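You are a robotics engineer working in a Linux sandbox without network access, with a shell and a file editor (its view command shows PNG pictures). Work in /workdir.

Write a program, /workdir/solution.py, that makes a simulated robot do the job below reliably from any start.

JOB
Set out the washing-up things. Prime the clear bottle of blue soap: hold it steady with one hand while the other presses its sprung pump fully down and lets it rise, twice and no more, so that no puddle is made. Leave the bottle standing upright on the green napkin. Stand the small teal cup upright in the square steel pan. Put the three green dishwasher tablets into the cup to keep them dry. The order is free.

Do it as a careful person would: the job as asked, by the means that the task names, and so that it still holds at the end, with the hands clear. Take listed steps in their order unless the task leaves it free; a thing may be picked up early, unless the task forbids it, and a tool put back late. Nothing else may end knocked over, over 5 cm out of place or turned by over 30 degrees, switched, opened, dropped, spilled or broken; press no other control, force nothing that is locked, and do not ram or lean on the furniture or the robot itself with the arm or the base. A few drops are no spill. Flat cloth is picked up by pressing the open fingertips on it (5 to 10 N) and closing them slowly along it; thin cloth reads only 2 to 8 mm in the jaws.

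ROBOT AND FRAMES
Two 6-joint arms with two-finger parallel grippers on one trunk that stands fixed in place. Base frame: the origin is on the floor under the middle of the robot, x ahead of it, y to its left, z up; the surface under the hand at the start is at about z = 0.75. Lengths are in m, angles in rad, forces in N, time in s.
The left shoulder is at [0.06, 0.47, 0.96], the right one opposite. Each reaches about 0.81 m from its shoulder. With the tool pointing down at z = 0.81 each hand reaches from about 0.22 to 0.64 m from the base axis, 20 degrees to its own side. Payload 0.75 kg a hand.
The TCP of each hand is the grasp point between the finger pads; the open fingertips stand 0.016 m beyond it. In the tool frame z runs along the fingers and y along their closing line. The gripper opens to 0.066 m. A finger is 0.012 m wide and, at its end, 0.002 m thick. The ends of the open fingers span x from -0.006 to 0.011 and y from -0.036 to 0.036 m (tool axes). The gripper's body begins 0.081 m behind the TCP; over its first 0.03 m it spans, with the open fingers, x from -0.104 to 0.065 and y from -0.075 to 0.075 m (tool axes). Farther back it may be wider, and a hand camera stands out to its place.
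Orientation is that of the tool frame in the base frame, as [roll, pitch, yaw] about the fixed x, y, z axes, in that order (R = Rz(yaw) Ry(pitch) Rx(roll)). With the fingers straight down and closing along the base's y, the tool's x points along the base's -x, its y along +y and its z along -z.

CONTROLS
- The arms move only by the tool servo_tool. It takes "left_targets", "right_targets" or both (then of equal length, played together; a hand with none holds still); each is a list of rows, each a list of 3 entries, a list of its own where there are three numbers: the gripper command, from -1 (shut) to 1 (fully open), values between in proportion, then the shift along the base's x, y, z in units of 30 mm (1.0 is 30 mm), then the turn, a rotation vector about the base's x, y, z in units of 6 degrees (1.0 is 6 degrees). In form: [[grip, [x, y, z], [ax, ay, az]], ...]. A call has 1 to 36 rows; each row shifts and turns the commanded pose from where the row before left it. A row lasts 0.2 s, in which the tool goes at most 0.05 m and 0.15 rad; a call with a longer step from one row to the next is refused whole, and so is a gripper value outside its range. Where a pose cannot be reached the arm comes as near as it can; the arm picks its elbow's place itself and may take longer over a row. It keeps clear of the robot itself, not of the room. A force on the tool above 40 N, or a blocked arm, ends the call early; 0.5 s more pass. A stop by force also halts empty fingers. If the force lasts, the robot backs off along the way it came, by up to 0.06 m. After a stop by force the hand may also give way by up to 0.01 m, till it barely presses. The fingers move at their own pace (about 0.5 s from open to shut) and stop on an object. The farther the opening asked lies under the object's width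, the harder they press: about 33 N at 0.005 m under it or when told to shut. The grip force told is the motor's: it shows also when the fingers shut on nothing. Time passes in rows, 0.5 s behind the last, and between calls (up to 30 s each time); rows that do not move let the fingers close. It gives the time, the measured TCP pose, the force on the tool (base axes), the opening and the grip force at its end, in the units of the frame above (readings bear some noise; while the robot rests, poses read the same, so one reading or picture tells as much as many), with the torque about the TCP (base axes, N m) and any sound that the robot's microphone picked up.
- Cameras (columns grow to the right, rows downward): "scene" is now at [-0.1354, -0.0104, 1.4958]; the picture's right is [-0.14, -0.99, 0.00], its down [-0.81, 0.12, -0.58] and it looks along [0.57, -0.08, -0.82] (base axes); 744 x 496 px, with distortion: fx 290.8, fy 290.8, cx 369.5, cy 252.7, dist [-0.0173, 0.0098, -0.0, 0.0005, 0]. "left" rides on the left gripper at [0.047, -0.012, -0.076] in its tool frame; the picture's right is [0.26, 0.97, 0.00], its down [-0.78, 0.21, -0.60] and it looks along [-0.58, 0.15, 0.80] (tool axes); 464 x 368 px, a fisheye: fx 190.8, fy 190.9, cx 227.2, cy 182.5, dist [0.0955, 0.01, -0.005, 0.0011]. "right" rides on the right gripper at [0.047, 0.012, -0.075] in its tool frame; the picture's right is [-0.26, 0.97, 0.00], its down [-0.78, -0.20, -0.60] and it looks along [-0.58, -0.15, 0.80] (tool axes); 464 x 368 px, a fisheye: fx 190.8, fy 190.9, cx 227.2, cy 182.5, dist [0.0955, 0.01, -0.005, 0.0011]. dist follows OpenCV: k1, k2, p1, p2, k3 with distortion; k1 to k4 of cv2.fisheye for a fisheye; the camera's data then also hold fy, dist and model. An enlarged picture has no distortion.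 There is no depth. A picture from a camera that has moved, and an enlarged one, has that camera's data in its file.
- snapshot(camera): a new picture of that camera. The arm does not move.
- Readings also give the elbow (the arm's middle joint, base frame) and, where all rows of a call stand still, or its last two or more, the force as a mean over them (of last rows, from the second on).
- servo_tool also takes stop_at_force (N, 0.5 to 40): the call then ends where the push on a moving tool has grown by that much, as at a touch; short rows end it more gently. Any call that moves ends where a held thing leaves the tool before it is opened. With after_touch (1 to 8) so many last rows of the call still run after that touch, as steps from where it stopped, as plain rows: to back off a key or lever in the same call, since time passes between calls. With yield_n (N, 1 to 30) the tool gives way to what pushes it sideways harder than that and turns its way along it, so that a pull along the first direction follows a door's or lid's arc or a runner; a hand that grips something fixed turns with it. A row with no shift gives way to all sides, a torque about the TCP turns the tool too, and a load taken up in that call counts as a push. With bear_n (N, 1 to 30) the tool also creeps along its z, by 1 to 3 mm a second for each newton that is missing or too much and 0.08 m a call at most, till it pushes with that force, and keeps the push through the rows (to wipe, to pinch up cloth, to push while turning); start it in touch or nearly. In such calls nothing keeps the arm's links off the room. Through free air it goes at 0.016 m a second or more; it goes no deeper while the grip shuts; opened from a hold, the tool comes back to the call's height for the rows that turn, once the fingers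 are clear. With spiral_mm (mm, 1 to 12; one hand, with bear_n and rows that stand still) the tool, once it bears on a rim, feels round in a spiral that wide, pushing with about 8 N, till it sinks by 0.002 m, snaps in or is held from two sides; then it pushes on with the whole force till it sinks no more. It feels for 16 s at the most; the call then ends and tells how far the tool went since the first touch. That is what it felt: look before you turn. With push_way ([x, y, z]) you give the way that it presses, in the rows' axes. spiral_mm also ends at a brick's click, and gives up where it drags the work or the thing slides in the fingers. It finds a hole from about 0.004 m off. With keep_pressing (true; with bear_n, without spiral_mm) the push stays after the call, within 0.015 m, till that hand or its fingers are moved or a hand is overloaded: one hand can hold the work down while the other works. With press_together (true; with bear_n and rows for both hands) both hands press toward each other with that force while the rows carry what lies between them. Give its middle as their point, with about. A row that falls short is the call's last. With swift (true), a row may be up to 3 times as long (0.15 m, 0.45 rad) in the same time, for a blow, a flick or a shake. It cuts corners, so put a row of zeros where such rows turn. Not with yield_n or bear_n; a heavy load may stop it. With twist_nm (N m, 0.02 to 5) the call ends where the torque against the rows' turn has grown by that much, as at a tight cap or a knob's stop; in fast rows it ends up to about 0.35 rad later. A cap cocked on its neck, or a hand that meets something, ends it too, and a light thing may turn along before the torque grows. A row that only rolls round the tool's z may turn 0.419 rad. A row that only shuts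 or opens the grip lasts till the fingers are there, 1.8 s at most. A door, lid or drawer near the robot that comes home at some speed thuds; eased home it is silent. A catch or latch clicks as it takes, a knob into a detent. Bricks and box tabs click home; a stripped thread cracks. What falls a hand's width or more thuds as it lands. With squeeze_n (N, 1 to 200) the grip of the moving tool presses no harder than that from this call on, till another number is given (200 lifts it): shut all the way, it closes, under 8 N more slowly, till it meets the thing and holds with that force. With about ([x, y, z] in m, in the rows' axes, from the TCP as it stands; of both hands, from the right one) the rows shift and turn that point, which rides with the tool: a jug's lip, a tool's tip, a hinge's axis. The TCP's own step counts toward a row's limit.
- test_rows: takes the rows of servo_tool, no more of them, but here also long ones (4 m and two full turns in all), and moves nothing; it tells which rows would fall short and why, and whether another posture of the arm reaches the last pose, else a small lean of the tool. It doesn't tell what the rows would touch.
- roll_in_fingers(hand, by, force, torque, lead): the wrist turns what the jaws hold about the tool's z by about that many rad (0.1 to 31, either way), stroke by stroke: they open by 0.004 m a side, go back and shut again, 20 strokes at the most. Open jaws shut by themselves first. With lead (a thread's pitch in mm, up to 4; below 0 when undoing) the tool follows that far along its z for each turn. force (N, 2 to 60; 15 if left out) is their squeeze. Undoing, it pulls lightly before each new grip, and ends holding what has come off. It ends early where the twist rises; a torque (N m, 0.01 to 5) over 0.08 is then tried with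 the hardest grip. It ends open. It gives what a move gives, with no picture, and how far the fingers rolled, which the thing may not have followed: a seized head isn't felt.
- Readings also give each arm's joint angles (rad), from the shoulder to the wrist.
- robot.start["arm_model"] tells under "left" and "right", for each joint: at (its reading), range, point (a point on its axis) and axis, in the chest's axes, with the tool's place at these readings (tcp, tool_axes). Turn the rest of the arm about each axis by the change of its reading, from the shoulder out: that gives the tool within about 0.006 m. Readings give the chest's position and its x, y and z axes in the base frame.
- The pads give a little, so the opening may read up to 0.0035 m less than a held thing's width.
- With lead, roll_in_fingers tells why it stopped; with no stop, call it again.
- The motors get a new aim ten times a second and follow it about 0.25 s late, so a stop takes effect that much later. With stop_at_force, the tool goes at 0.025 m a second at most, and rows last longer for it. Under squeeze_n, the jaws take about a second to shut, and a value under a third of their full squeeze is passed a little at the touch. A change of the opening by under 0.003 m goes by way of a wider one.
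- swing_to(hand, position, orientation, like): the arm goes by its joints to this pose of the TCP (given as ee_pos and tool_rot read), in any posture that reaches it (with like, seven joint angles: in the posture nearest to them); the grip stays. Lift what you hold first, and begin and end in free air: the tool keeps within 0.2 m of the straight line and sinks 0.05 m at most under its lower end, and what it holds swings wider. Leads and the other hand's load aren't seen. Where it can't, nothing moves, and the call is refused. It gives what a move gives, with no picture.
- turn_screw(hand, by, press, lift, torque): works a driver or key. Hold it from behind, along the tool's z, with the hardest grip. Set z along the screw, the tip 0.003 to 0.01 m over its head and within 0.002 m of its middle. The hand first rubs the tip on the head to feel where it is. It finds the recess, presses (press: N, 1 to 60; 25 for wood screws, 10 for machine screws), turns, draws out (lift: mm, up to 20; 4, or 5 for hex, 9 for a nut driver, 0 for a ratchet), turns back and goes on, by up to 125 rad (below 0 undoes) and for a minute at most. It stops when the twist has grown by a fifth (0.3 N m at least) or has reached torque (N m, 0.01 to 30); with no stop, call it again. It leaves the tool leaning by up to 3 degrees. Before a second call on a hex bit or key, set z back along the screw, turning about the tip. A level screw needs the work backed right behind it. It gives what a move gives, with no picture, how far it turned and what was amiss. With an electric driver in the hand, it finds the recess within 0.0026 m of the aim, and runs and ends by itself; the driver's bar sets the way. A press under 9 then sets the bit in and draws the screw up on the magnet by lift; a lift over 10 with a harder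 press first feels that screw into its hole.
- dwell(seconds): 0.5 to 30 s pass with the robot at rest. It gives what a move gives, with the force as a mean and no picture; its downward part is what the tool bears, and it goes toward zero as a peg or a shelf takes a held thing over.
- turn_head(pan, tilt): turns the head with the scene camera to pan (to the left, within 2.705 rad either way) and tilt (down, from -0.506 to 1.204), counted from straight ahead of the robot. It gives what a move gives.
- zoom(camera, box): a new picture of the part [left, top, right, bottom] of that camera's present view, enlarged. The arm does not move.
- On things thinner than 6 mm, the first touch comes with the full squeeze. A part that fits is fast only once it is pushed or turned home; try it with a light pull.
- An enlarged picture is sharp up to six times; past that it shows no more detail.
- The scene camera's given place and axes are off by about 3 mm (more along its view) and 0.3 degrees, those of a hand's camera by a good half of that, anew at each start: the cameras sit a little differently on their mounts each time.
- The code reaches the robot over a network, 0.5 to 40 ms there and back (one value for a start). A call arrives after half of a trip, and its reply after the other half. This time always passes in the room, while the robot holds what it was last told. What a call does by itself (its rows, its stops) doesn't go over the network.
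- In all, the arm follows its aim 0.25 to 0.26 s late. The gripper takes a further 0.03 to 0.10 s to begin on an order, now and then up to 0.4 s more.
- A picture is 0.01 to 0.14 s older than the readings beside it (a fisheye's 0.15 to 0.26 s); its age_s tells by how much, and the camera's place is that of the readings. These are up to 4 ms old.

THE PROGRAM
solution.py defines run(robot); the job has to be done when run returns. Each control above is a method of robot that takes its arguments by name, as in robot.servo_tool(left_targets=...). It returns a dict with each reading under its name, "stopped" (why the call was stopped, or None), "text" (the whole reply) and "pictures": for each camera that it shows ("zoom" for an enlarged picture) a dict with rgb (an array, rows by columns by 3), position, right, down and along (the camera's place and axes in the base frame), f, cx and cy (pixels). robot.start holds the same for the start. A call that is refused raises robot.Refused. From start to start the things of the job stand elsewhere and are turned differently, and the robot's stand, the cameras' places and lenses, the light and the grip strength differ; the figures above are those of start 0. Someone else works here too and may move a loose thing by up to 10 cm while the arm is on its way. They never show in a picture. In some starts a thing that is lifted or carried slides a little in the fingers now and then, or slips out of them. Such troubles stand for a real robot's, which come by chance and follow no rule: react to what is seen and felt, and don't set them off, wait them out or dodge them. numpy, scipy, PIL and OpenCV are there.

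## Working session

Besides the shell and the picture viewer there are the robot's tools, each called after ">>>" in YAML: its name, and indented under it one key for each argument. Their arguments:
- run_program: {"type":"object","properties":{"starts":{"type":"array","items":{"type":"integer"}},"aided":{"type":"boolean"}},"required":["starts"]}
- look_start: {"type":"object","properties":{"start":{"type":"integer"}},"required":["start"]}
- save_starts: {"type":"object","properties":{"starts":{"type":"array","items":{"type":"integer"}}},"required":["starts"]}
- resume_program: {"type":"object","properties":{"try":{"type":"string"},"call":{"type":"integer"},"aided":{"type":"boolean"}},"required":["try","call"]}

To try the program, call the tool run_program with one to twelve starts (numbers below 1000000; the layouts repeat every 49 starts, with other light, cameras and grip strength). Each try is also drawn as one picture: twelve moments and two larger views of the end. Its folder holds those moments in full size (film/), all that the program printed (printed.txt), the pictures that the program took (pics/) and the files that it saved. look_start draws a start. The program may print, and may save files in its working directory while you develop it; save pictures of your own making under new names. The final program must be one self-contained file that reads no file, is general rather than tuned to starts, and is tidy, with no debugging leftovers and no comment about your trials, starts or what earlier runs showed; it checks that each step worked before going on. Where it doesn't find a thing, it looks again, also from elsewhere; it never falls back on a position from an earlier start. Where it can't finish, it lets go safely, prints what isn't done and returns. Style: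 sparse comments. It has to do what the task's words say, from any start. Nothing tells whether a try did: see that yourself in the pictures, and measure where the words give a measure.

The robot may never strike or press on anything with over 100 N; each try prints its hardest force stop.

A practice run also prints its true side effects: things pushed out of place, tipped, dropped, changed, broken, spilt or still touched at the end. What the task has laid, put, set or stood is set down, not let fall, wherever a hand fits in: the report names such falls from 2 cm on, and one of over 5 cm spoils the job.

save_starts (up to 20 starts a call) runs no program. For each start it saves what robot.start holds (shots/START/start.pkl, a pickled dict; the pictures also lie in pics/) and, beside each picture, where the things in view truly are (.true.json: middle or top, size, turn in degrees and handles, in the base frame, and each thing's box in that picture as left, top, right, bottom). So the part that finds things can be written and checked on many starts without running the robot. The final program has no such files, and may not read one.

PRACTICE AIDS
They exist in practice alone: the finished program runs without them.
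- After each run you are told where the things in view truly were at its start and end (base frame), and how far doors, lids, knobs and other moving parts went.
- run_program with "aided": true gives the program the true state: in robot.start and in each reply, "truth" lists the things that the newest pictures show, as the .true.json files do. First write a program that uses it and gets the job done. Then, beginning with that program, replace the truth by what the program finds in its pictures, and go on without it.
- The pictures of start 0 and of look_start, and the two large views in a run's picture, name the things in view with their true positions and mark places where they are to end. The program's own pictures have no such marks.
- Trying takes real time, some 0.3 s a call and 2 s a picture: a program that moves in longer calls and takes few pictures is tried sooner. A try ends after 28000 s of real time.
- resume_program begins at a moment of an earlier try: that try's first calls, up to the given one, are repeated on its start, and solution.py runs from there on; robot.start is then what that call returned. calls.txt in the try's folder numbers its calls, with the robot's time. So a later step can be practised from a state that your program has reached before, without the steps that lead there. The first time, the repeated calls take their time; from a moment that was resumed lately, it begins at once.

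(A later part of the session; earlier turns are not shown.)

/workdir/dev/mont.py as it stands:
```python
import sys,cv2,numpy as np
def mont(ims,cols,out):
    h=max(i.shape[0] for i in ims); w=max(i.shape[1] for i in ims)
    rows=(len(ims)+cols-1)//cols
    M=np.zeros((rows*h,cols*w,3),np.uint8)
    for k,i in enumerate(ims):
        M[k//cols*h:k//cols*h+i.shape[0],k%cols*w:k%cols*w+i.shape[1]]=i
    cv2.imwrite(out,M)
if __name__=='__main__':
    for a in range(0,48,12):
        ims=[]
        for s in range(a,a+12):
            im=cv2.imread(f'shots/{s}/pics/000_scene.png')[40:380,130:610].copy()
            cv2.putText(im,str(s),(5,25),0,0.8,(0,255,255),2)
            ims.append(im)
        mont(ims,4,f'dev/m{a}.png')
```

```bash
cd /workdir; ls; ls runs; cat src/a_core.py
```

```text
dev
pics
runs
shots
solution.py
src
start0
004_start0
005_start0
006_start0
007_start0
008_start0
008_start5
009_start0
"""Prime the soap bottle, stand it on the napkin, put the tablets in the cup and the cup in the pan."""
from collections import namedtuple

import cv2
import numpy as np
from scipy.ndimage import map_coordinates
from scipy.spatial.transform import Rotation

TABLE = 0.75
UP = np.array([0.0, 0.0, 1.0])
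DEG = np.pi / 180


class Trouble(Exception):
    """A step did not work out; the caller looks again and retries."""


def norm(v):
    return float(np.linalg.norm(v))


def wrap(angle, period=2 * np.pi):
    return (angle + period / 2) % period - period / 2


def level(azimuth):
    return np.array([np.cos(azimuth), np.sin(azimuth), 0.0])


def bearing(v):
    return float(np.arctan2(v[1], v[0]))


def at_height(p, z):
    return np.array([p[0], p[1], z])


def turn(vector):
    return Rotation.from_rotvec(vector).as_matrix()


def turn_of(R):
    return Rotation.from_matrix(R).as_rotvec()


def about(axis, angle):
    c, s = np.cos(angle), np.sin(angle)
    i, j = (axis + 1) % 3, (axis + 2) % 3
    R = np.eye(3)
    R[i, i], R[i, j], R[j, i], R[j, j] = c, -s, s, c
    return R


# ---------------------------------------------------------------- arms

SHOULDER = {"left": np.array([0.06, 0.47, 0.96]), "right": np.array([0.06, -0.47, 0.96])}
MIRROR = {"left": -1, "right": 1}
UPPER_ARM, FOREARM, HAND, ELBOW_BEND = 0.3059, 0.3, 0.1998, 0.1974
JOINT_LOW = np.array([-3.05, -1.81, 0.04, -3.05, -1.83, -3.05])
JOINT_HIGH = np.array([3.05, 1.22, 3.10, 3.05, 2.19, 3.05])
FRICTION_LAG = np.array([0.0035, 0.019, 0.010, 0.006, 0.006, 0.006])
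LEVEL_TOOL = np.array([[0.0, 0.0, 1.0], [0.0, 1.0, 0.0], [-1.0, 0.0, 0.0]])
OPEN = 0.066
TIP = np.array([0.004, 0.0, 0.0155])


def tool(azimuth, pitch, roll=0.0):
    """Fingers along the azimuth, pitched down from level; with roll pi the camera is on top."""
    return about(2, azimuth) @ about(1, pitch) @ LEVEL_TOOL @ about(2, roll)


def forward(side, q):
    s = MIRROR[side]
    upper, fore = q[1] + ELBOW_BEND, q[1] + q[2]
    waist = about(2, s * q[0])
    wrist = waist @ [UPPER_ARM * np.sin(upper) + FOREARM * np.sin(fore), 0,
                     UPPER_ARM * np.cos(upper) + FOREARM * np.cos(fore)]
    R = waist @ about(1, fore - np.pi / 2) @ about(0, s * q[3]) @ about(1, q[4]) @ about(0, s * q[5]) @ LEVEL_TOOL
    return SHOULDER[side] + wrist + HAND * R[:, 2], R


def stretch(side, p, R):
    return norm(p - HAND * R[:, 2] - SHOULDER[side])


def inverse(side, p, R, bend):
    """Joint angles for a tool pose, with the wrist bent down (+1) or up (-1)."""
    s = MIRROR[side]
    w = p - HAND * R[:, 2] - SHOULDER[side]
    span = min(norm(w), UPPER_ARM + FOREARM - 1e-4)
    slope = np.arctan2(np.hypot(w[0], w[1]), w[2])
    upper = slope - np.arccos((UPPER_ARM ** 2 + span ** 2 - FOREARM ** 2) / (2 * UPPER_ARM * span))
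    fore = slope + np.arccos((FOREARM ** 2 + span ** 2 - UPPER_ARM ** 2) / (2 * FOREARM * span))
    M = (about(2, bearing(w)) @ about(1, fore - np.pi / 2)).T @ R @ LEVEL_TOOL.T
    return np.array([s * bearing(w), upper - ELBOW_BEND, fore - upper + ELBOW_BEND,
                     s * np.arctan2(bend * M[1, 0], -bend * M[2, 0]), bend * np.arccos(np.clip(M[0, 0], -1, 1)),
                     s * np.arctan2(bend * M[0, 1], bend * M[0, 2])])


def finger(width, sign, start, end):
    """Corners of the part of a finger between two distances from its tip, in tool axes."""
    return np.array([[x, sign * (width / 2 + y), TIP[2] - d] for d in (start, end)
                     for x in (-0.0006 - 0.36 * d, 0.0089 + 0.205 * d) for y in (0.09 * d, 0.0025 + 0.4 * d)])


class Arm:
    def __init__(self, rig, side):
        self.rig, self.side = rig, side
        self.lag = np.zeros(6)
        self.opening = OPEN
        self.mount = np.zeros(3)

    def read(self, name):
        return np.array(self.rig.now[f"{self.side}_{name}"], float)

    @property
    def p(self):
        return self.read("ee_pos")

    @property
    def R(self):
        return Rotation.from_euler("xyz", self.read("tool_rot")).as_matrix()

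    @property
    def q(self):
        return np.delete(self.read("joint angles"), 2)

    @property
    def width(self):
        return float(self.read("grip_width"))

    def send(self, rows, **options):
        return self.rig.call("servo_tool", **{self.side + "_targets": rows}, **options)

    def row(self, shift=(0, 0, 0), spin=(0, 0, 0)):
        grip = float(np.clip(2 * self.opening / OPEN - 1, -1, 1))
        return [grip, [float(v) / 0.03 for v in shift], [float(v) / (6 * DEG) for v in spin]]

    def move(self, p, R=None, step=0.024, **options):
        """Go in a straight line, leading each joint by its friction lag. Gives the reason of a stop."""
        p0, R0 = self.p, self.R
        spin = np.zeros(3) if R is None else turn_of(R @ R0.T)
        bend = 1 if self.q[4] > 0 else -1
        count = int(np.ceil(max(norm(p - p0) / step, norm(spin) / 0.1, 1)))
        q = inverse(self.side, p0, R0, bend)
        aim = forward(self.side, q + self.lag)
        rows = []
        for t in np.arange(1, count + 1) / count:
            q, before = inverse(self.side, p0 + t * (p - p0), turn(t * spin) @ R0, bend), q
            change = wrap(q - before)
            self.lag = np.where(np.abs(change) > 0.001 / count, np.sign(change) * FRICTION_LAG, self.lag)
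            aim, last = forward(self.side, q + self.lag), aim
            shift, twist = aim[0] - last[0], turn_of(aim[1] @ last[1].T)
            parts = int(np.ceil(max(norm(shift) / 0.045, norm(twist) / 0.14, 1)))
            rows += [self.row(shift / parts, twist / parts)] * parts
        for i in range(0, len(rows), 36):
            stopped = self.send(rows[i:i + 36], **options)["stopped"]
            if stopped:
                return stopped
        return None

    def go(self, p, R=None, step=0.024, within=None):
        """A move through free air, repeated until the reading is close enough."""
        R = self.R if R is None else R
        for _ in range(3):
            stopped = self.move(p, R, step)
            if stopped:
                raise Trouble(f"the {self.side} arm was stopped: {stopped}")
            if within is None or norm(self.p - p) < within:
                return

    def swing(self, p, R, bend):
        like = np.insert(inverse(self.side, p, R, bend), 2, 0)
        before = self.q
        self.rig.call("swing_to", hand=self.side, position=p.tolist(), like=like.tolist(),
                      orientation=Rotation.from_matrix(R).as_euler("xyz").tolist())
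        self.lag = np.sign(self.q - before) * FRICTION_LAG

    def jaws(self, opening, **options):
        self.opening = opening
        self.send([self.row()], **options)
        return self.width

    def look(self, target, radius):
        """An enlarged picture of a ball round the target, with the fingers masked out."""
        view = self.rig.zoom(self.side, self.camera(), target, radius)
        view.position = view.position - self.R @ self.mount
        for sign in (-1, 1):
            view.hide(finger(self.width, sign, 0, 0.06) @ self.R.T + self.p)
        return view

    def camera(self):
        start = self.rig.start
        view = View(start["pictures"][self.side])
        R = self.R @ Rotation.from_euler("xyz", start[self.side + "_tool_rot"]).as_matrix().T
        view.position = self.p + R @ (view.position - start[self.side + "_ee_pos"])
        view.axes = R @ view.axes
        return view

    def find_mount(self):
        """The camera sits a little off its given place; the fingertips in its picture show how far."""
        view = self.rig.zoom(self.side, self.camera(), self.p + self.R @ TIP, 0.055)

        def shape(x):
            return [Part((finger(self.width, sign, *span) + x) @ self.R.T + self.p, feature, hiders)
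                    for span, feature, pair in (((0, 0.045), "black", ([2], [3])), ((0.044, 0.05), None, ([], [])))
                    for sign, hiders in zip((1, -1), pair)]

        x, quality = fit(view, shape, np.zeros(3), [0.002] * 3, (14, 8, 4, 2))
        if quality > 0.5 and norm(x) < 0.007:
            self.mount = x


class Rig:
    def __init__(self, robot):
        self.robot = robot
        self.start = robot.start
        self.now = dict(robot.start)
        self.scene = View(robot.start["pictures"]["scene"])
        self.left, self.right = Arm(self, "left"), Arm(self, "right")

    def call(self, name, **arguments):
        try:
            reply = getattr(self.robot, name)(**arguments)
        except self.robot.Refused as refusal:
            raise Trouble(f"{name} was refused: {refusal}") from None
        self.now.update(reply)
        return reply

    def zoom(self, name, camera, target, radius):
        ball = np.vstack([np.eye(3), -np.eye(3)]) @ camera.axes.T * radius + target
        return self.enlarge(name, camera, ball[[0, 1, 3, 4]])

    def enlarge(self, name, camera, points):
        uv = camera.project(points)
        low = np.clip(uv.min(0), 0, camera.size - 40)
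        high = np.clip(uv.max(0), low + 30, camera.size - 1)
        return View(self.call("zoom", camera=name, box=[int(v) for v in (*low, *high)])["pictures"]["zoom"])


# ---------------------------------------------------------------- pictures

Part = namedtuple("Part", "points feature hiders", defaults=(None, ()))


class View:
    def __init__(self, picture):
        self.rgb = np.asarray(picture["rgb"], np.float32)
        self.size = np.array(self.rgb.shape[1::-1])
        self.position = np.array(picture["position"], float)
        u, _, v = np.linalg.svd(np.column_stack([picture[k] for k in ("right", "down", "along")]))
        self.axes = u @ v
        self.f = np.array([picture["f"], picture.get("fy", picture["f"])])
        self.centre = np.array([picture["cx"], picture["cy"]])
        self.model, self.dist = picture.get("model"), picture.get("dist")
        self.hidden = np.zeros(self.rgb.shape[:2], np.uint8)
        self.features = {}

    def project(self, points):
        x, y, z = ((np.atleast_2d(points) - self.position) @ self.axes).T
        if self.model == "fisheye":
            r = np.hypot(x, y) + 1e-12
            angle = np.arctan2(r, z)
            scale = angle * np.polyval([*self.dist[::-1], 1], angle ** 2) / r
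        else:
            scale = 1 / np.maximum(z, 0.005)
            if self.model:
                scale = scale * np.polyval([self.dist[1], self.dist[0], 1], (x * x + y * y) * scale ** 2)
        return np.column_stack([x * scale, y * scale]) * self.f + self.centre

    def on_plane(self, uv, z):
        """Where pixels of an enlarged picture meet the level plane at z."""
        uv = np.atleast_2d(uv)
        rays = np.column_stack([(uv - self.centre) / self.f, np.ones(len(uv))]) @ self.axes.T
        return self.position + rays * ((z - self.position[2]) / rays[:, 2:])

    def pixels(self, length, at):
        return length * self.f[0] / max((at - self.position) @ self.axes[:, 2], 0.02)

    def hide(self, points):
        hull = cv2.convexHull(np.round(self.project(points)).astype(np.int32))
        cv2.fillConvexPoly(self.hidden, hull, 1)
        cv2.polylines(self.hidden, [hull], True, 1, 9)

    def shows(self, uv):
        x, y = np.clip(np.round(uv).astype(int), 0, self.size - 1).T
        return (uv > 3).all(1) & (uv < self.size - 4).all(1) & (self.hidden[y, x] == 0)

    def feature(self, name):
        if name not in self.features:
            self.features[name] = cv2.GaussianBlur(colour(self.rgb, name), (0, 0), 0.8)
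        return self.features[name]


def colour(rgb, name):
    """How much each pixel looks like the named surface."""
    r, g, b = np.moveaxis(rgb, -1, 0)
    total = r + g + b + 30
    if name == "white":
        return 0.5 * np.log(np.minimum(np.minimum(r, g), b) + 40)
    if name == "black":
        return -0.5 * np.log(np.maximum(np.maximum(r, g), b) + 40)
    if name == "blue":
        return 2 * (b - np.maximum(r, g)) / total
    if name == "teal":
        return np.minimum((g + b - 2 * r) / total, 0.25)
    if name == "green":
        return 2 * (2 * g - r - b) / total
    if name == "tablet":
        return np.minimum(2 * (2 * g - r - b) / total, 0.3) + 0.3 * np.log(g + 40)
    raise ValueError(name)


def sample(image, uv):
    return map_coordinates(image, [uv[..., 1], uv[..., 0]], order=1, mode="nearest")


def outline(view, parts, index, gap):
    """Evenly spaced visible points on a convex part's outline: corner pairs, shares, pixels and normals."""
    uv = view.project(parts[index].points)
    a = cv2.convexHull(uv.astype(np.float32), returnPoints=False).ravel()
    b = np.roll(a, -1)
    side = uv[b] - uv[a]
    length = np.hypot(*side.T) + 1e-9
    end = np.cumsum(length)
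    along = np.arange(gap / 2, end[-1], max(gap, end[-1] / 400))
    k = np.searchsorted(end, along)
    share = (1 - (end[k] - along) / length[k])[:, None]
    pixel = uv[a[k]] + share * side[k]
    normal = side[k][:, ::-1] * [1, -1] / length[k, None]
    normal *= np.sign(np.sum((pixel - uv[a].mean(0)) * normal))
    keep = view.shows(pixel)
    for hider in parts[index].hiders:
        hull = cv2.convexHull(view.project(parts[hider].points).astype(np.float32))
        keep &= np.array([cv2.pointPolygonTest(hull, tuple(map(float, p)), True) < -3 for p in pixel], bool)
    return a[k][keep], b[k][keep], share[keep], pixel[keep], normal[keep]


def edges(image, pixel, normal, reach):
    """How far along each normal the image steps down most, and whether it clearly does."""
    offset = np.arange(-reach - 1.5, reach + 1.6, 0.5)
    line = pixel[:, None] + offset[:, None] * normal[:, None]
    aside = (normal[:, ::-1] * [1.5, -1.5])[:, None]
    profile = (sample(image, line) + sample(image, line + aside) + sample(image, line - aside)) / 3
    drop, offset = profile[:, :-4] - profile[:, 4:], offset[2:-2]
    peak = (drop[:, 1:-1] >= drop[:, :-2]) & (drop[:, 1:-1] > drop[:, 2:])
    score = np.where(peak, drop[:, 1:-1], 0) * np.exp(-0.5 * (offset[1:-1] / reach) ** 2)
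    rows, k = np.arange(len(pixel)), score.argmax(1) + 1
    before, here, after = drop[rows, k - 1], drop[rows, k], drop[rows, k + 1]
    distance = offset[k] + 0.25 * (before - after) / np.minimum(before - 2 * here + after, -1e-9)
    return distance, (score.max(1) > 0) & (here > 0.03)


def fit(view, shape, x0, sigma, reaches=(10, 6, 3, 2), gap=4):
    """Fit the outlines of shape(x) to the picture. Gives x and the share of the outline that was found."""
    x0, sigma = np.array(x0, float), np.array(sigma, float)
    x = x0.copy()
    for reach in reaches:
        parts, found, total = shape(x), [], 0
        for i, part in enumerate(parts):
            if part.feature:
                a, b, share, pixel, normal = outline(view, parts, i, gap)
                total += len(a)
                if len(a):
                    distance, ok = edges(view.feature(part.feature), pixel, normal, reach)
                    found.append((i, a[ok], b[ok], share[ok], normal[ok], (pixel + distance[:, None] * normal)[ok]))
        if sum(len(f[1]) for f in found) < 8:
            return x, 0.0

        def misfit(y):
            now = shape(y)
            return np.concatenate([
                np.sum((view.project(now[i].points[a] * (1 - share) + now[i].points[b] * share) - edge) * normal, 1)
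                for i, a, b, share, normal, edge in found])

        for _ in range(4):
            r = misfit(x)
            J = np.column_stack([(misfit(x + 0.01 * e) - r) / 0.01 for e in np.diag(sigma)])
            weight = 1 / (1 + (r / max(0.7, reach / 4)) ** 2) / 9
            H = J.T @ (J * weight[:, None]) + np.eye(len(x))
            x = x - sigma * np.linalg.solve(H, J.T @ (weight * r) + (x - x0) / sigma)
    return x, float(np.sum(np.abs(misfit(x)) < 1.5) / total)


def search(view, parts, reach, depths=(1,)):
    """The shift of the parts, up to reach across the view, that lays their outlines best on the picture."""
    middle = parts[0].points.mean(0)
    span = int(min(view.pixels(reach, middle), 150)) // 2 * 2 + 2
    shifts = np.arange(-span, span + 1, 2)
    nearness = 1 - 0.15 * (shifts[:, None] ** 2 + shifts ** 2) / span ** 2
    slopes = {name: [np.pad(g * (view.hidden == 0), span) for g in np.gradient(cv2.GaussianBlur(view.feature(name), (0, 0), 2))]
              for name in {part.feature for part in parts} - {None}}
    best = (-1, np.zeros(3))
    for depth in depths:
        away = (middle - view.position) * (depth - 1)
        moved = [part._replace(points=part.points + away) for part in parts]
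        score, count = np.zeros(nearness.shape), 10
        for i, part in enumerate(moved):
            if part.feature:
                pixel, normal = outline(view, moved, i, 6)[3:]
                for (x, y), (nx, ny) in zip(np.round(pixel).astype(int), normal):
                    gy, gx = (g[y:y + 2 * span + 1:2, x:x + 2 * span + 1:2] for g in slopes[part.feature])
                    score += np.clip(-(gx * nx + gy * ny) - 0.5 * np.abs(gx * ny - gy * nx), 0, 0.02)
                count += len(pixel)
        score *= nearness / count
        if score.max() > best[0]:
            row, column = np.unravel_index(score.argmax(), score.shape)
            across = view.axes[:, :2] @ shifts[[column, row]] / view.pixels(1, middle + away)
            best = (score.max(), away + across)
    return best[1]


def locate(view, shape, x0, sigma, reach, depths=(0.9, 0.95, 1, 1.05, 1.1)):
    x = np.array(x0, float)
    x[:3] += search(view, shape(x), reach, depths)
    return fit(view, shape, x, sigma)


# ---------------------------------------------------------------- the things
# A pose is [x, y, z, lean about x, lean about y, yaw] of the collar's middle, the cup's rim or a tablet's top.

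COLLAR_Z, PUMP_TOP, STROKE = 0.144, 0.0495, 0.013
CUP_HEIGHT, CUP_RADIUS, CUP_BORE = 0.075, 0.0317, 0.0285
TABLET = np.array([0.036, 0.026, 0.016])
PAN_HALF, PAN_HEIGHT = 0.1, 0.045


def ring(radius, z):
    angle = np.arange(40) * np.pi / 20
    return np.column_stack([radius * np.cos(angle), radius * np.sin(angle), np.full(40, z)])


def drum(radius, low, high):
    return np.vstack([ring(radius, low), ring(radius, high)])


def rounded(a, b, radius, z):
    angle = ((np.arange(4)[:, None] + np.linspace(0, 1, 5)) * np.pi / 2).ravel()
    corner = np.repeat([[1, 1], [-1, 1], [-1, -1], [1, -1]], 5, 0) * [a - radius, b - radius]
    return np.column_stack([corner + radius * np.column_stack([np.cos(angle), np.sin(angle)]), np.full(20, z)])


def lean(x):
    return turn([x[3], x[4], 0])


def placed(parts, x):
    R = lean(x) @ about(2, x[5])
    return [part._replace(points=part.points @ R.T + x[:3]) for part in parts]


def pose(p, yaw=0.0):
    return np.array([*p, 0, 0, yaw], float)


NOZZLE = np.vstack([ring(0.0055, 0.02), ring(0.0045, 0.061)])[:, [2, 0, 1]] + [0, 0, 0.038]
BOTTLE_PARTS = [Part(drum(0.031, -0.008, 0.009), "white", [1, 4, 6]),
                Part(drum(0.021, 0.031, 0.0475), "white", [0, 2, 4, 6]),
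                Part(drum(0.0186, 0.0478, 0.0488), "black"),
                Part(drum(0.0367, -0.1405, -0.0805), "blue", [0, 1, 6]),
                Part(drum(0.011, 0.009, 0.031)),
                Part(ring(0.031, 0.009), "white", [1, 4, 6]),
                Part(NOZZLE)]
CUP_PARTS = [Part(np.vstack([ring(CUP_RADIUS - 0.001, 0), ring(CUP_RADIUS, -0.002),
                             ring(0.0278, -0.072), ring(0.026, -CUP_HEIGHT)]), "teal")]
TABLET_PARTS = [Part(np.vstack([rounded(0.0165, 0.0115, 0.002, 0), rounded(0.018, 0.0129, 0.003, -0.0025),
                                rounded(0.018, 0.0129, 0.003, -0.007)]), "tablet")]


def bottle_shape(x):
    """A seventh number is how far the pump is down."""
    down = x[6] * UP if len(x) > 6 else 0
    return placed([part._replace(points=part.points - down) if i in (1, 2, 6) else part
                   for i, part in enumerate(BOTTLE_PARTS)], x)


def cup_shape(x):
    return placed(CUP_PARTS, x)


def tablet_shape(x):
    return placed(TABLET_PARTS, x)
```

```bash
cd /workdir; cat dev/dbg.py dev/e5.py dev/show.py; ls runs/009_start0 runs/009_start0/film runs/009_start0/pics; cat runs/009_start0/printed.txt | cut -c1-220 | head -80
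```

```text
# ---- dev only
import pickle as _pk
np.set_printoptions(precision=1, suppress=True, linewidth=200)
_N = [0]
def shot(view, parts, name):
    im = np.ascontiguousarray(view.rgb[:, :, ::-1]).astype(np.uint8)
    for part in parts:
        hull = cv2.convexHull(view.project(part.points).astype(np.float32))[:, 0]
        cv2.polylines(im, [np.round(hull * 16).astype(np.int32)], True, (0, 0, 255) if part.feature else (0, 255, 255), 1, cv2.LINE_AA, 4)
    _N[0] += 1
    cv2.imwrite(f'd{_N[0]:03d}_{name}.jpg', im)
def truth(rig, name):
    return [t for t in rig.now.get('truth', []) if t['name'] == name]
def mm(v): return np.round(np.asarray(v) * 1000, 1)
def run(robot):
    rig = Rig(robot); L, Rr = rig.left, rig.right
    t = truth(rig, 'hand soap bottle')[0]
    B = pose(at_height(t['centre'], TABLE + COLLAR_Z), t['yaw'] * DEG - np.pi / 2)
    Rr.go(np.array([0.30, -0.3, 1.1]), tool(0.6, np.pi / 2))
    L.go(np.array([0.28, 0.40, 1.1]), tool(-0.3, np.pi / 2))
    Rr.find_mount(); L.find_mount(); print('mount', mm(Rr.mount), mm(L.mount))
    az = bearing(B[:3] - SHOULDER['right']) + 20 * DEG
    R = tool(az, 12 * DEG, np.pi); u = level(az)
    Rr.swing(B[:3] - 0.16 * u + 0.13 * UP, R, -1)
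    x = B.copy(); Rw = R
    for d, dz in ((0.11, 0.05), (0.06, 0.0), (0.04, 0.0), (0.04, 0.0)):
        goal = x[:3] - d * u + dz * UP - Rw @ [0.002, 0, 0]
        Rr.go(goal, Rw, within=0.002)
        print('go err', mm(Rr.p - goal), turn_of(Rr.R @ Rw.T) / DEG)
        v = Rr.look(x[:3] - 0.02 * UP, 0.085)
        x, q = locate(v, bottle_shape, x, [.01, .01, .01, .07, .07, 1e-4], 0.025)
        Rw = lean(x) @ R
        print('bottle', mm(x[:3] - B[:3]), x[3:5] / DEG, q); shot(v, bottle_shape(x), 'b')
    goal = x[:3] - Rw @ [0.002, 0, 0.0]
    print(Rr.move(goal, Rw, step=0.01), mm(Rr.p - goal))
    def held(tag, x):
        v = Rr.look(Rr.p + 0.01 * UP, 0.07)
        x, q = fit(v, bottle_shape, x, [.01, .01, .01, .07, .07, 1e-4, 0.01], (20, 10, 6, 3, 2))
        print(tag, 'in tool', mm((x[:3] - Rr.p) @ Rr.R), x[3:5] / DEG, 'pump', mm(x[6]), q, truth(rig, 'hand soap bottle'), [t['now'] for t in truth(rig, 'hand soap pump')]); shot(v, bottle_shape(x), tag)
        return x
    x = held('pre', np.r_[x, 0])
    print('w', Rr.jaws(0.0), rig.now['right_gripper_force'])
    x = held('shut', x)
    # press
    L.jaws(0.0)
    az = bearing(B[:3] - SHOULDER['left']); R = tool(az, 62 * DEG)
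    y = B.copy()
    for dz in (0.07, 0.03, 0.012):
        goal = y[:3] + (PUMP_TOP + dz) * UP - R @ TIP
        L.go(goal, R, within=0.002)
        v = L.look(y[:3] + 0.02 * UP, 0.07)
        y, q = locate(v, bottle_shape, y, [.01, .01, .01, .07, .07, 1e-4], 0.025)
        print('left sees', mm(y[:3] - B[:3]), y[3:5] / DEG, q); shot(v, bottle_shape(y), 'l')
    top = y[:3] + PUMP_TOP * UP - R @ TIP
    L.move(top + 0.004 * UP, R)
    for i in range(12):
        r = L.send([L.row([0, 0, -0.003])])
        print(i, mm(L.p - top), L.read('force'), Rr.read('force'), r['stopped'], [t['now'] for t in truth(rig, 'hand soap pump')])
        if i in (4, 11): x = held('press', x)
    L.send([L.row([0, 0, 0.01])] * 7)
    print(mm(L.p - top), L.read('force'))
    x = held('up', x)
    rig.call('snapshot', camera='scene')
import sys,glob,cv2,numpy as np,os
sys.path.insert(0,'/workdir/dev')
from mont import mont
# show.py run cols width pattern...
run=glob.glob(f'/workdir/runs/{sys.argv[1]}*')[0]; cols=int(sys.argv[2]); W=int(sys.argv[3])
fs=[]
for pat in sys.argv[4:]: fs+=sorted(glob.glob(f'{run}/{pat}'))
ims=[]
for f in fs:
    im=cv2.imread(f); s=W/im.shape[1]; im=cv2.resize(im,None,fx=s,fy=s,interpolation=cv2.INTER_AREA if s<1 else cv2.INTER_CUBIC)
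    cv2.putText(im,os.path.basename(f)[:-4],(4,14),0,0.5,(0,255,255),1); ims.append(im)
mont(ims,cols,'/workdir/dev/v.png'); print(len(ims))
runs/009_start0:
calls.txt
d001_b.jpg
d002_b.jpg
d003_b.jpg
d004_b.jpg
d005_pre.jpg
d006_shut.jpg
d007_l.jpg
d008_l.jpg
d009_l.jpg
d010_press.jpg
d011_press.jpg
d012_up.jpg
film
film.png
pics
printed.txt
solution.py

runs/009_start0/film:
00_0s.png
01_5s.png
02_10s.png
03_10s.png
04_16s.png
05_24s.png
06_29s.png
07_35s.png
08_40s.png
09_40s.png
10_40s.png
11_40s.png

runs/009_start0/pics:
000_left.json
000_left.png
000_right.json
000_right.png
000_scene.json
000_scene.png
004_zoom.json
004_zoom.png
005_zoom.json
005_zoom.png
010_zoom.json
010_zoom.png
014_zoom.json
014_zoom.png
016_zoom.json
016_zoom.png
019_zoom.json
019_zoom.png
021_zoom.json
021_zoom.png
023_zoom.json
023_zoom.png
029_zoom.json
029_zoom.png
032_zoom.json
032_zoom.png
034_zoom.json
034_zoom.png
042_zoom.json
042_zoom.png
051_zoom.json
051_zoom.png
054_zoom.json
054_zoom.png
055_scene.json
055_scene.png
mount [-0.9 -1.2  2.4] [-0.9 -0.2  0.1]
go err [ 0.1  0.2 -1.4] [-0.1 -0.1  0.2]
bottle [-10.1   1.5   3.9] [1.3 1.1] 0.7827102803738317
go err [-0.2 -1.4  0.2] [ 0.1 -0.1 -0.3]
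bottle [-8.8 -0.1  7.2] [1.8 0.8] 0.7564402810304449
go err [ 0.8 -1.  -0.3] [ 0.   0.  -0.2]
bottle [-5.7  5.4  2.7] [1.4 1.1] 0.7351485148514851
go err [-1.1  0.4 -0.1] [ 0.1 -0.3  0.7]
bottle [-7.5  1.5  4.3] [1.3 1.1] 0.6990950226244343
None [ 1.9 -0.3  0.3]
pre in tool [ 8.9 -1.1 -1.2] [3.7 0.3] pump 6.9 0.2598684210526316 [{'name': 'hand soap bottle', 'centre': [0.397, -0.007, 0.836], 'size': [0.078, 0.078, 0.157], 'yaw': 176.0, 'tilt': 15, 'foot_top_z': [0.747, 0.924]}] [
w 0.0 25.8
shut in tool [14.9 -5.3 -3.2] [6.5 4.2] pump 10.1 0.2557077625570776 [{'name': 'hand soap bottle', 'centre': [0.328, 0.123, 0.789], 'size': [0.078, 0.078, 0.157], 'yaw': 0.0, 'tilt': 90, 'foot_top_z': [0.734, 0.844]}] [-
left sees [ -6.2 -15.   13.9] [-0.  -0.8] 0.03800475059382423
left sees [  0.6 -34.1  25.4] [0.7 0.1] 0.09287925696594428
left sees [-13.6 -40.2  39.2] [0.9 1.4] 0.13793103448275862
0 [ 1.9 -2.9  5.8] [ 14.3 -24.7   5.8] [-3.1 -2.7  2.8] None [-0.0]
1 [ 2.2 -3.2  4.4] [ 14.  -24.1   5.9] [-2.2 -2.9  3.8] None [-0.0]
2 [ 1.3 -2.7 -1.9] [ 15.6 -25.6   5.2] [-2.4 -2.9  3.8] None [-0.0]
3 [ 1.3 -3.  -3.4] [ 14.7 -24.5   4.8] [-2.3 -3.2  2.8] None [-0.0]
4 [ 0.9 -2.6 -8.1] [ 15.  -24.8   3.9] [-3.8 -1.6  3.9] None [-0.0]
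press in tool [17.7 -3.5 -4.5] [7.  0.5] pump 12.3 0.2544642857142857 [{'name': 'hand soap bottle', 'centre': [0.237, 0.123, 0.789], 'size': [0.078, 0.078, 0.157], 'yaw': -2.0, 'tilt': 90, 'foot_top_z': [0.747, 0.831]}] 
5 [  1.1  -2.4 -10.4] [ 14.3 -24.5   4.7] [-2.  -3.3  4.5] None [-0.0]
6 [  0.9  -2.5 -13.4] [ 15.  -25.3   4.1] [-3.1 -2.3  2.7] None [-0.0]
7 [  1.1  -3.  -14.7] [ 13.5 -23.6   4.6] [-1.5 -2.3  2.2] None [-0.0]
8 [  0.9  -2.9 -17.7] [ 13.1 -20.6   3.5] [-1.5 -1.   3.4] None [-0.0]
9 [  0.9  -2.8 -20.3] [ 13.1 -22.2   2.8] [-1.9 -2.7  2.6] None [-0.0]
10 [  0.8  -2.9 -23. ] [ 13.4 -21.6   3.4] [-1.4 -2.4  2.6] None [-0.0]
11 [  0.7  -2.2 -26.7] [ 13.3 -22.7   2.9] [-1.4 -2.   2.2] None [-0.0]
press in tool [18.3 -3.6 -3.4] [ 7.4 -0.6] pump 12.7 0.26785714285714285 [{'name': 'hand soap bottle', 'centre': [0.237, 0.123, 0.789], 'size': [0.078, 0.078, 0.157], 'yaw': -2.0, 'tilt': 90, 'foot_top_z': [0.747, 0.831]
[ 0.6 -1.  60.8] [-13.6  23.  -10.6]
up in tool [18.7 -3.2 -3.8] [ 7.3 -1. ] pump 13.0 0.27555555555555555 [{'name': 'hand soap bottle', 'centre': [0.237, 0.123, 0.789], 'size': [0.078, 0.078, 0.157], 'yaw': -2.0, 'tilt': 90, 'foot_top_z': [0.747, 0.831]}] 
```

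```bash
cd /workdir; python3 dev/show.py 009 3 464 'd00[1-6]*.jpg'; cat runs/009_start0/calls.txt | cut -c1-250 | head -30
```

```text
6
1 2.6 s servo_tool
2 5.1 s servo_tool
3 5.1 s zoom
4 5.2 s zoom
5 8.8 s swing_to
6 10.2 s servo_tool
7 10.9 s servo_tool
8 10.9 s zoom
9 12.2 s servo_tool
10 13.0 s servo_tool
11 13.7 s servo_tool
12 13.7 s zoom
13 14.6 s servo_tool
14 14.6 s zoom
15 15.6 s servo_tool
16 15.6 s zoom
17 17.1 s servo_tool
18 17.1 s zoom
19 18.4 s servo_tool
20 18.4 s zoom
21 19.6 s servo_tool
22 24.0 s servo_tool
23 24.8 s servo_tool
24 25.5 s servo_tool
25 25.5 s zoom
26 26.7 s servo_tool
27 27.4 s servo_tool
28 27.4 s zoom
29 28.3 s servo_tool
30 28.3 s zoom
```

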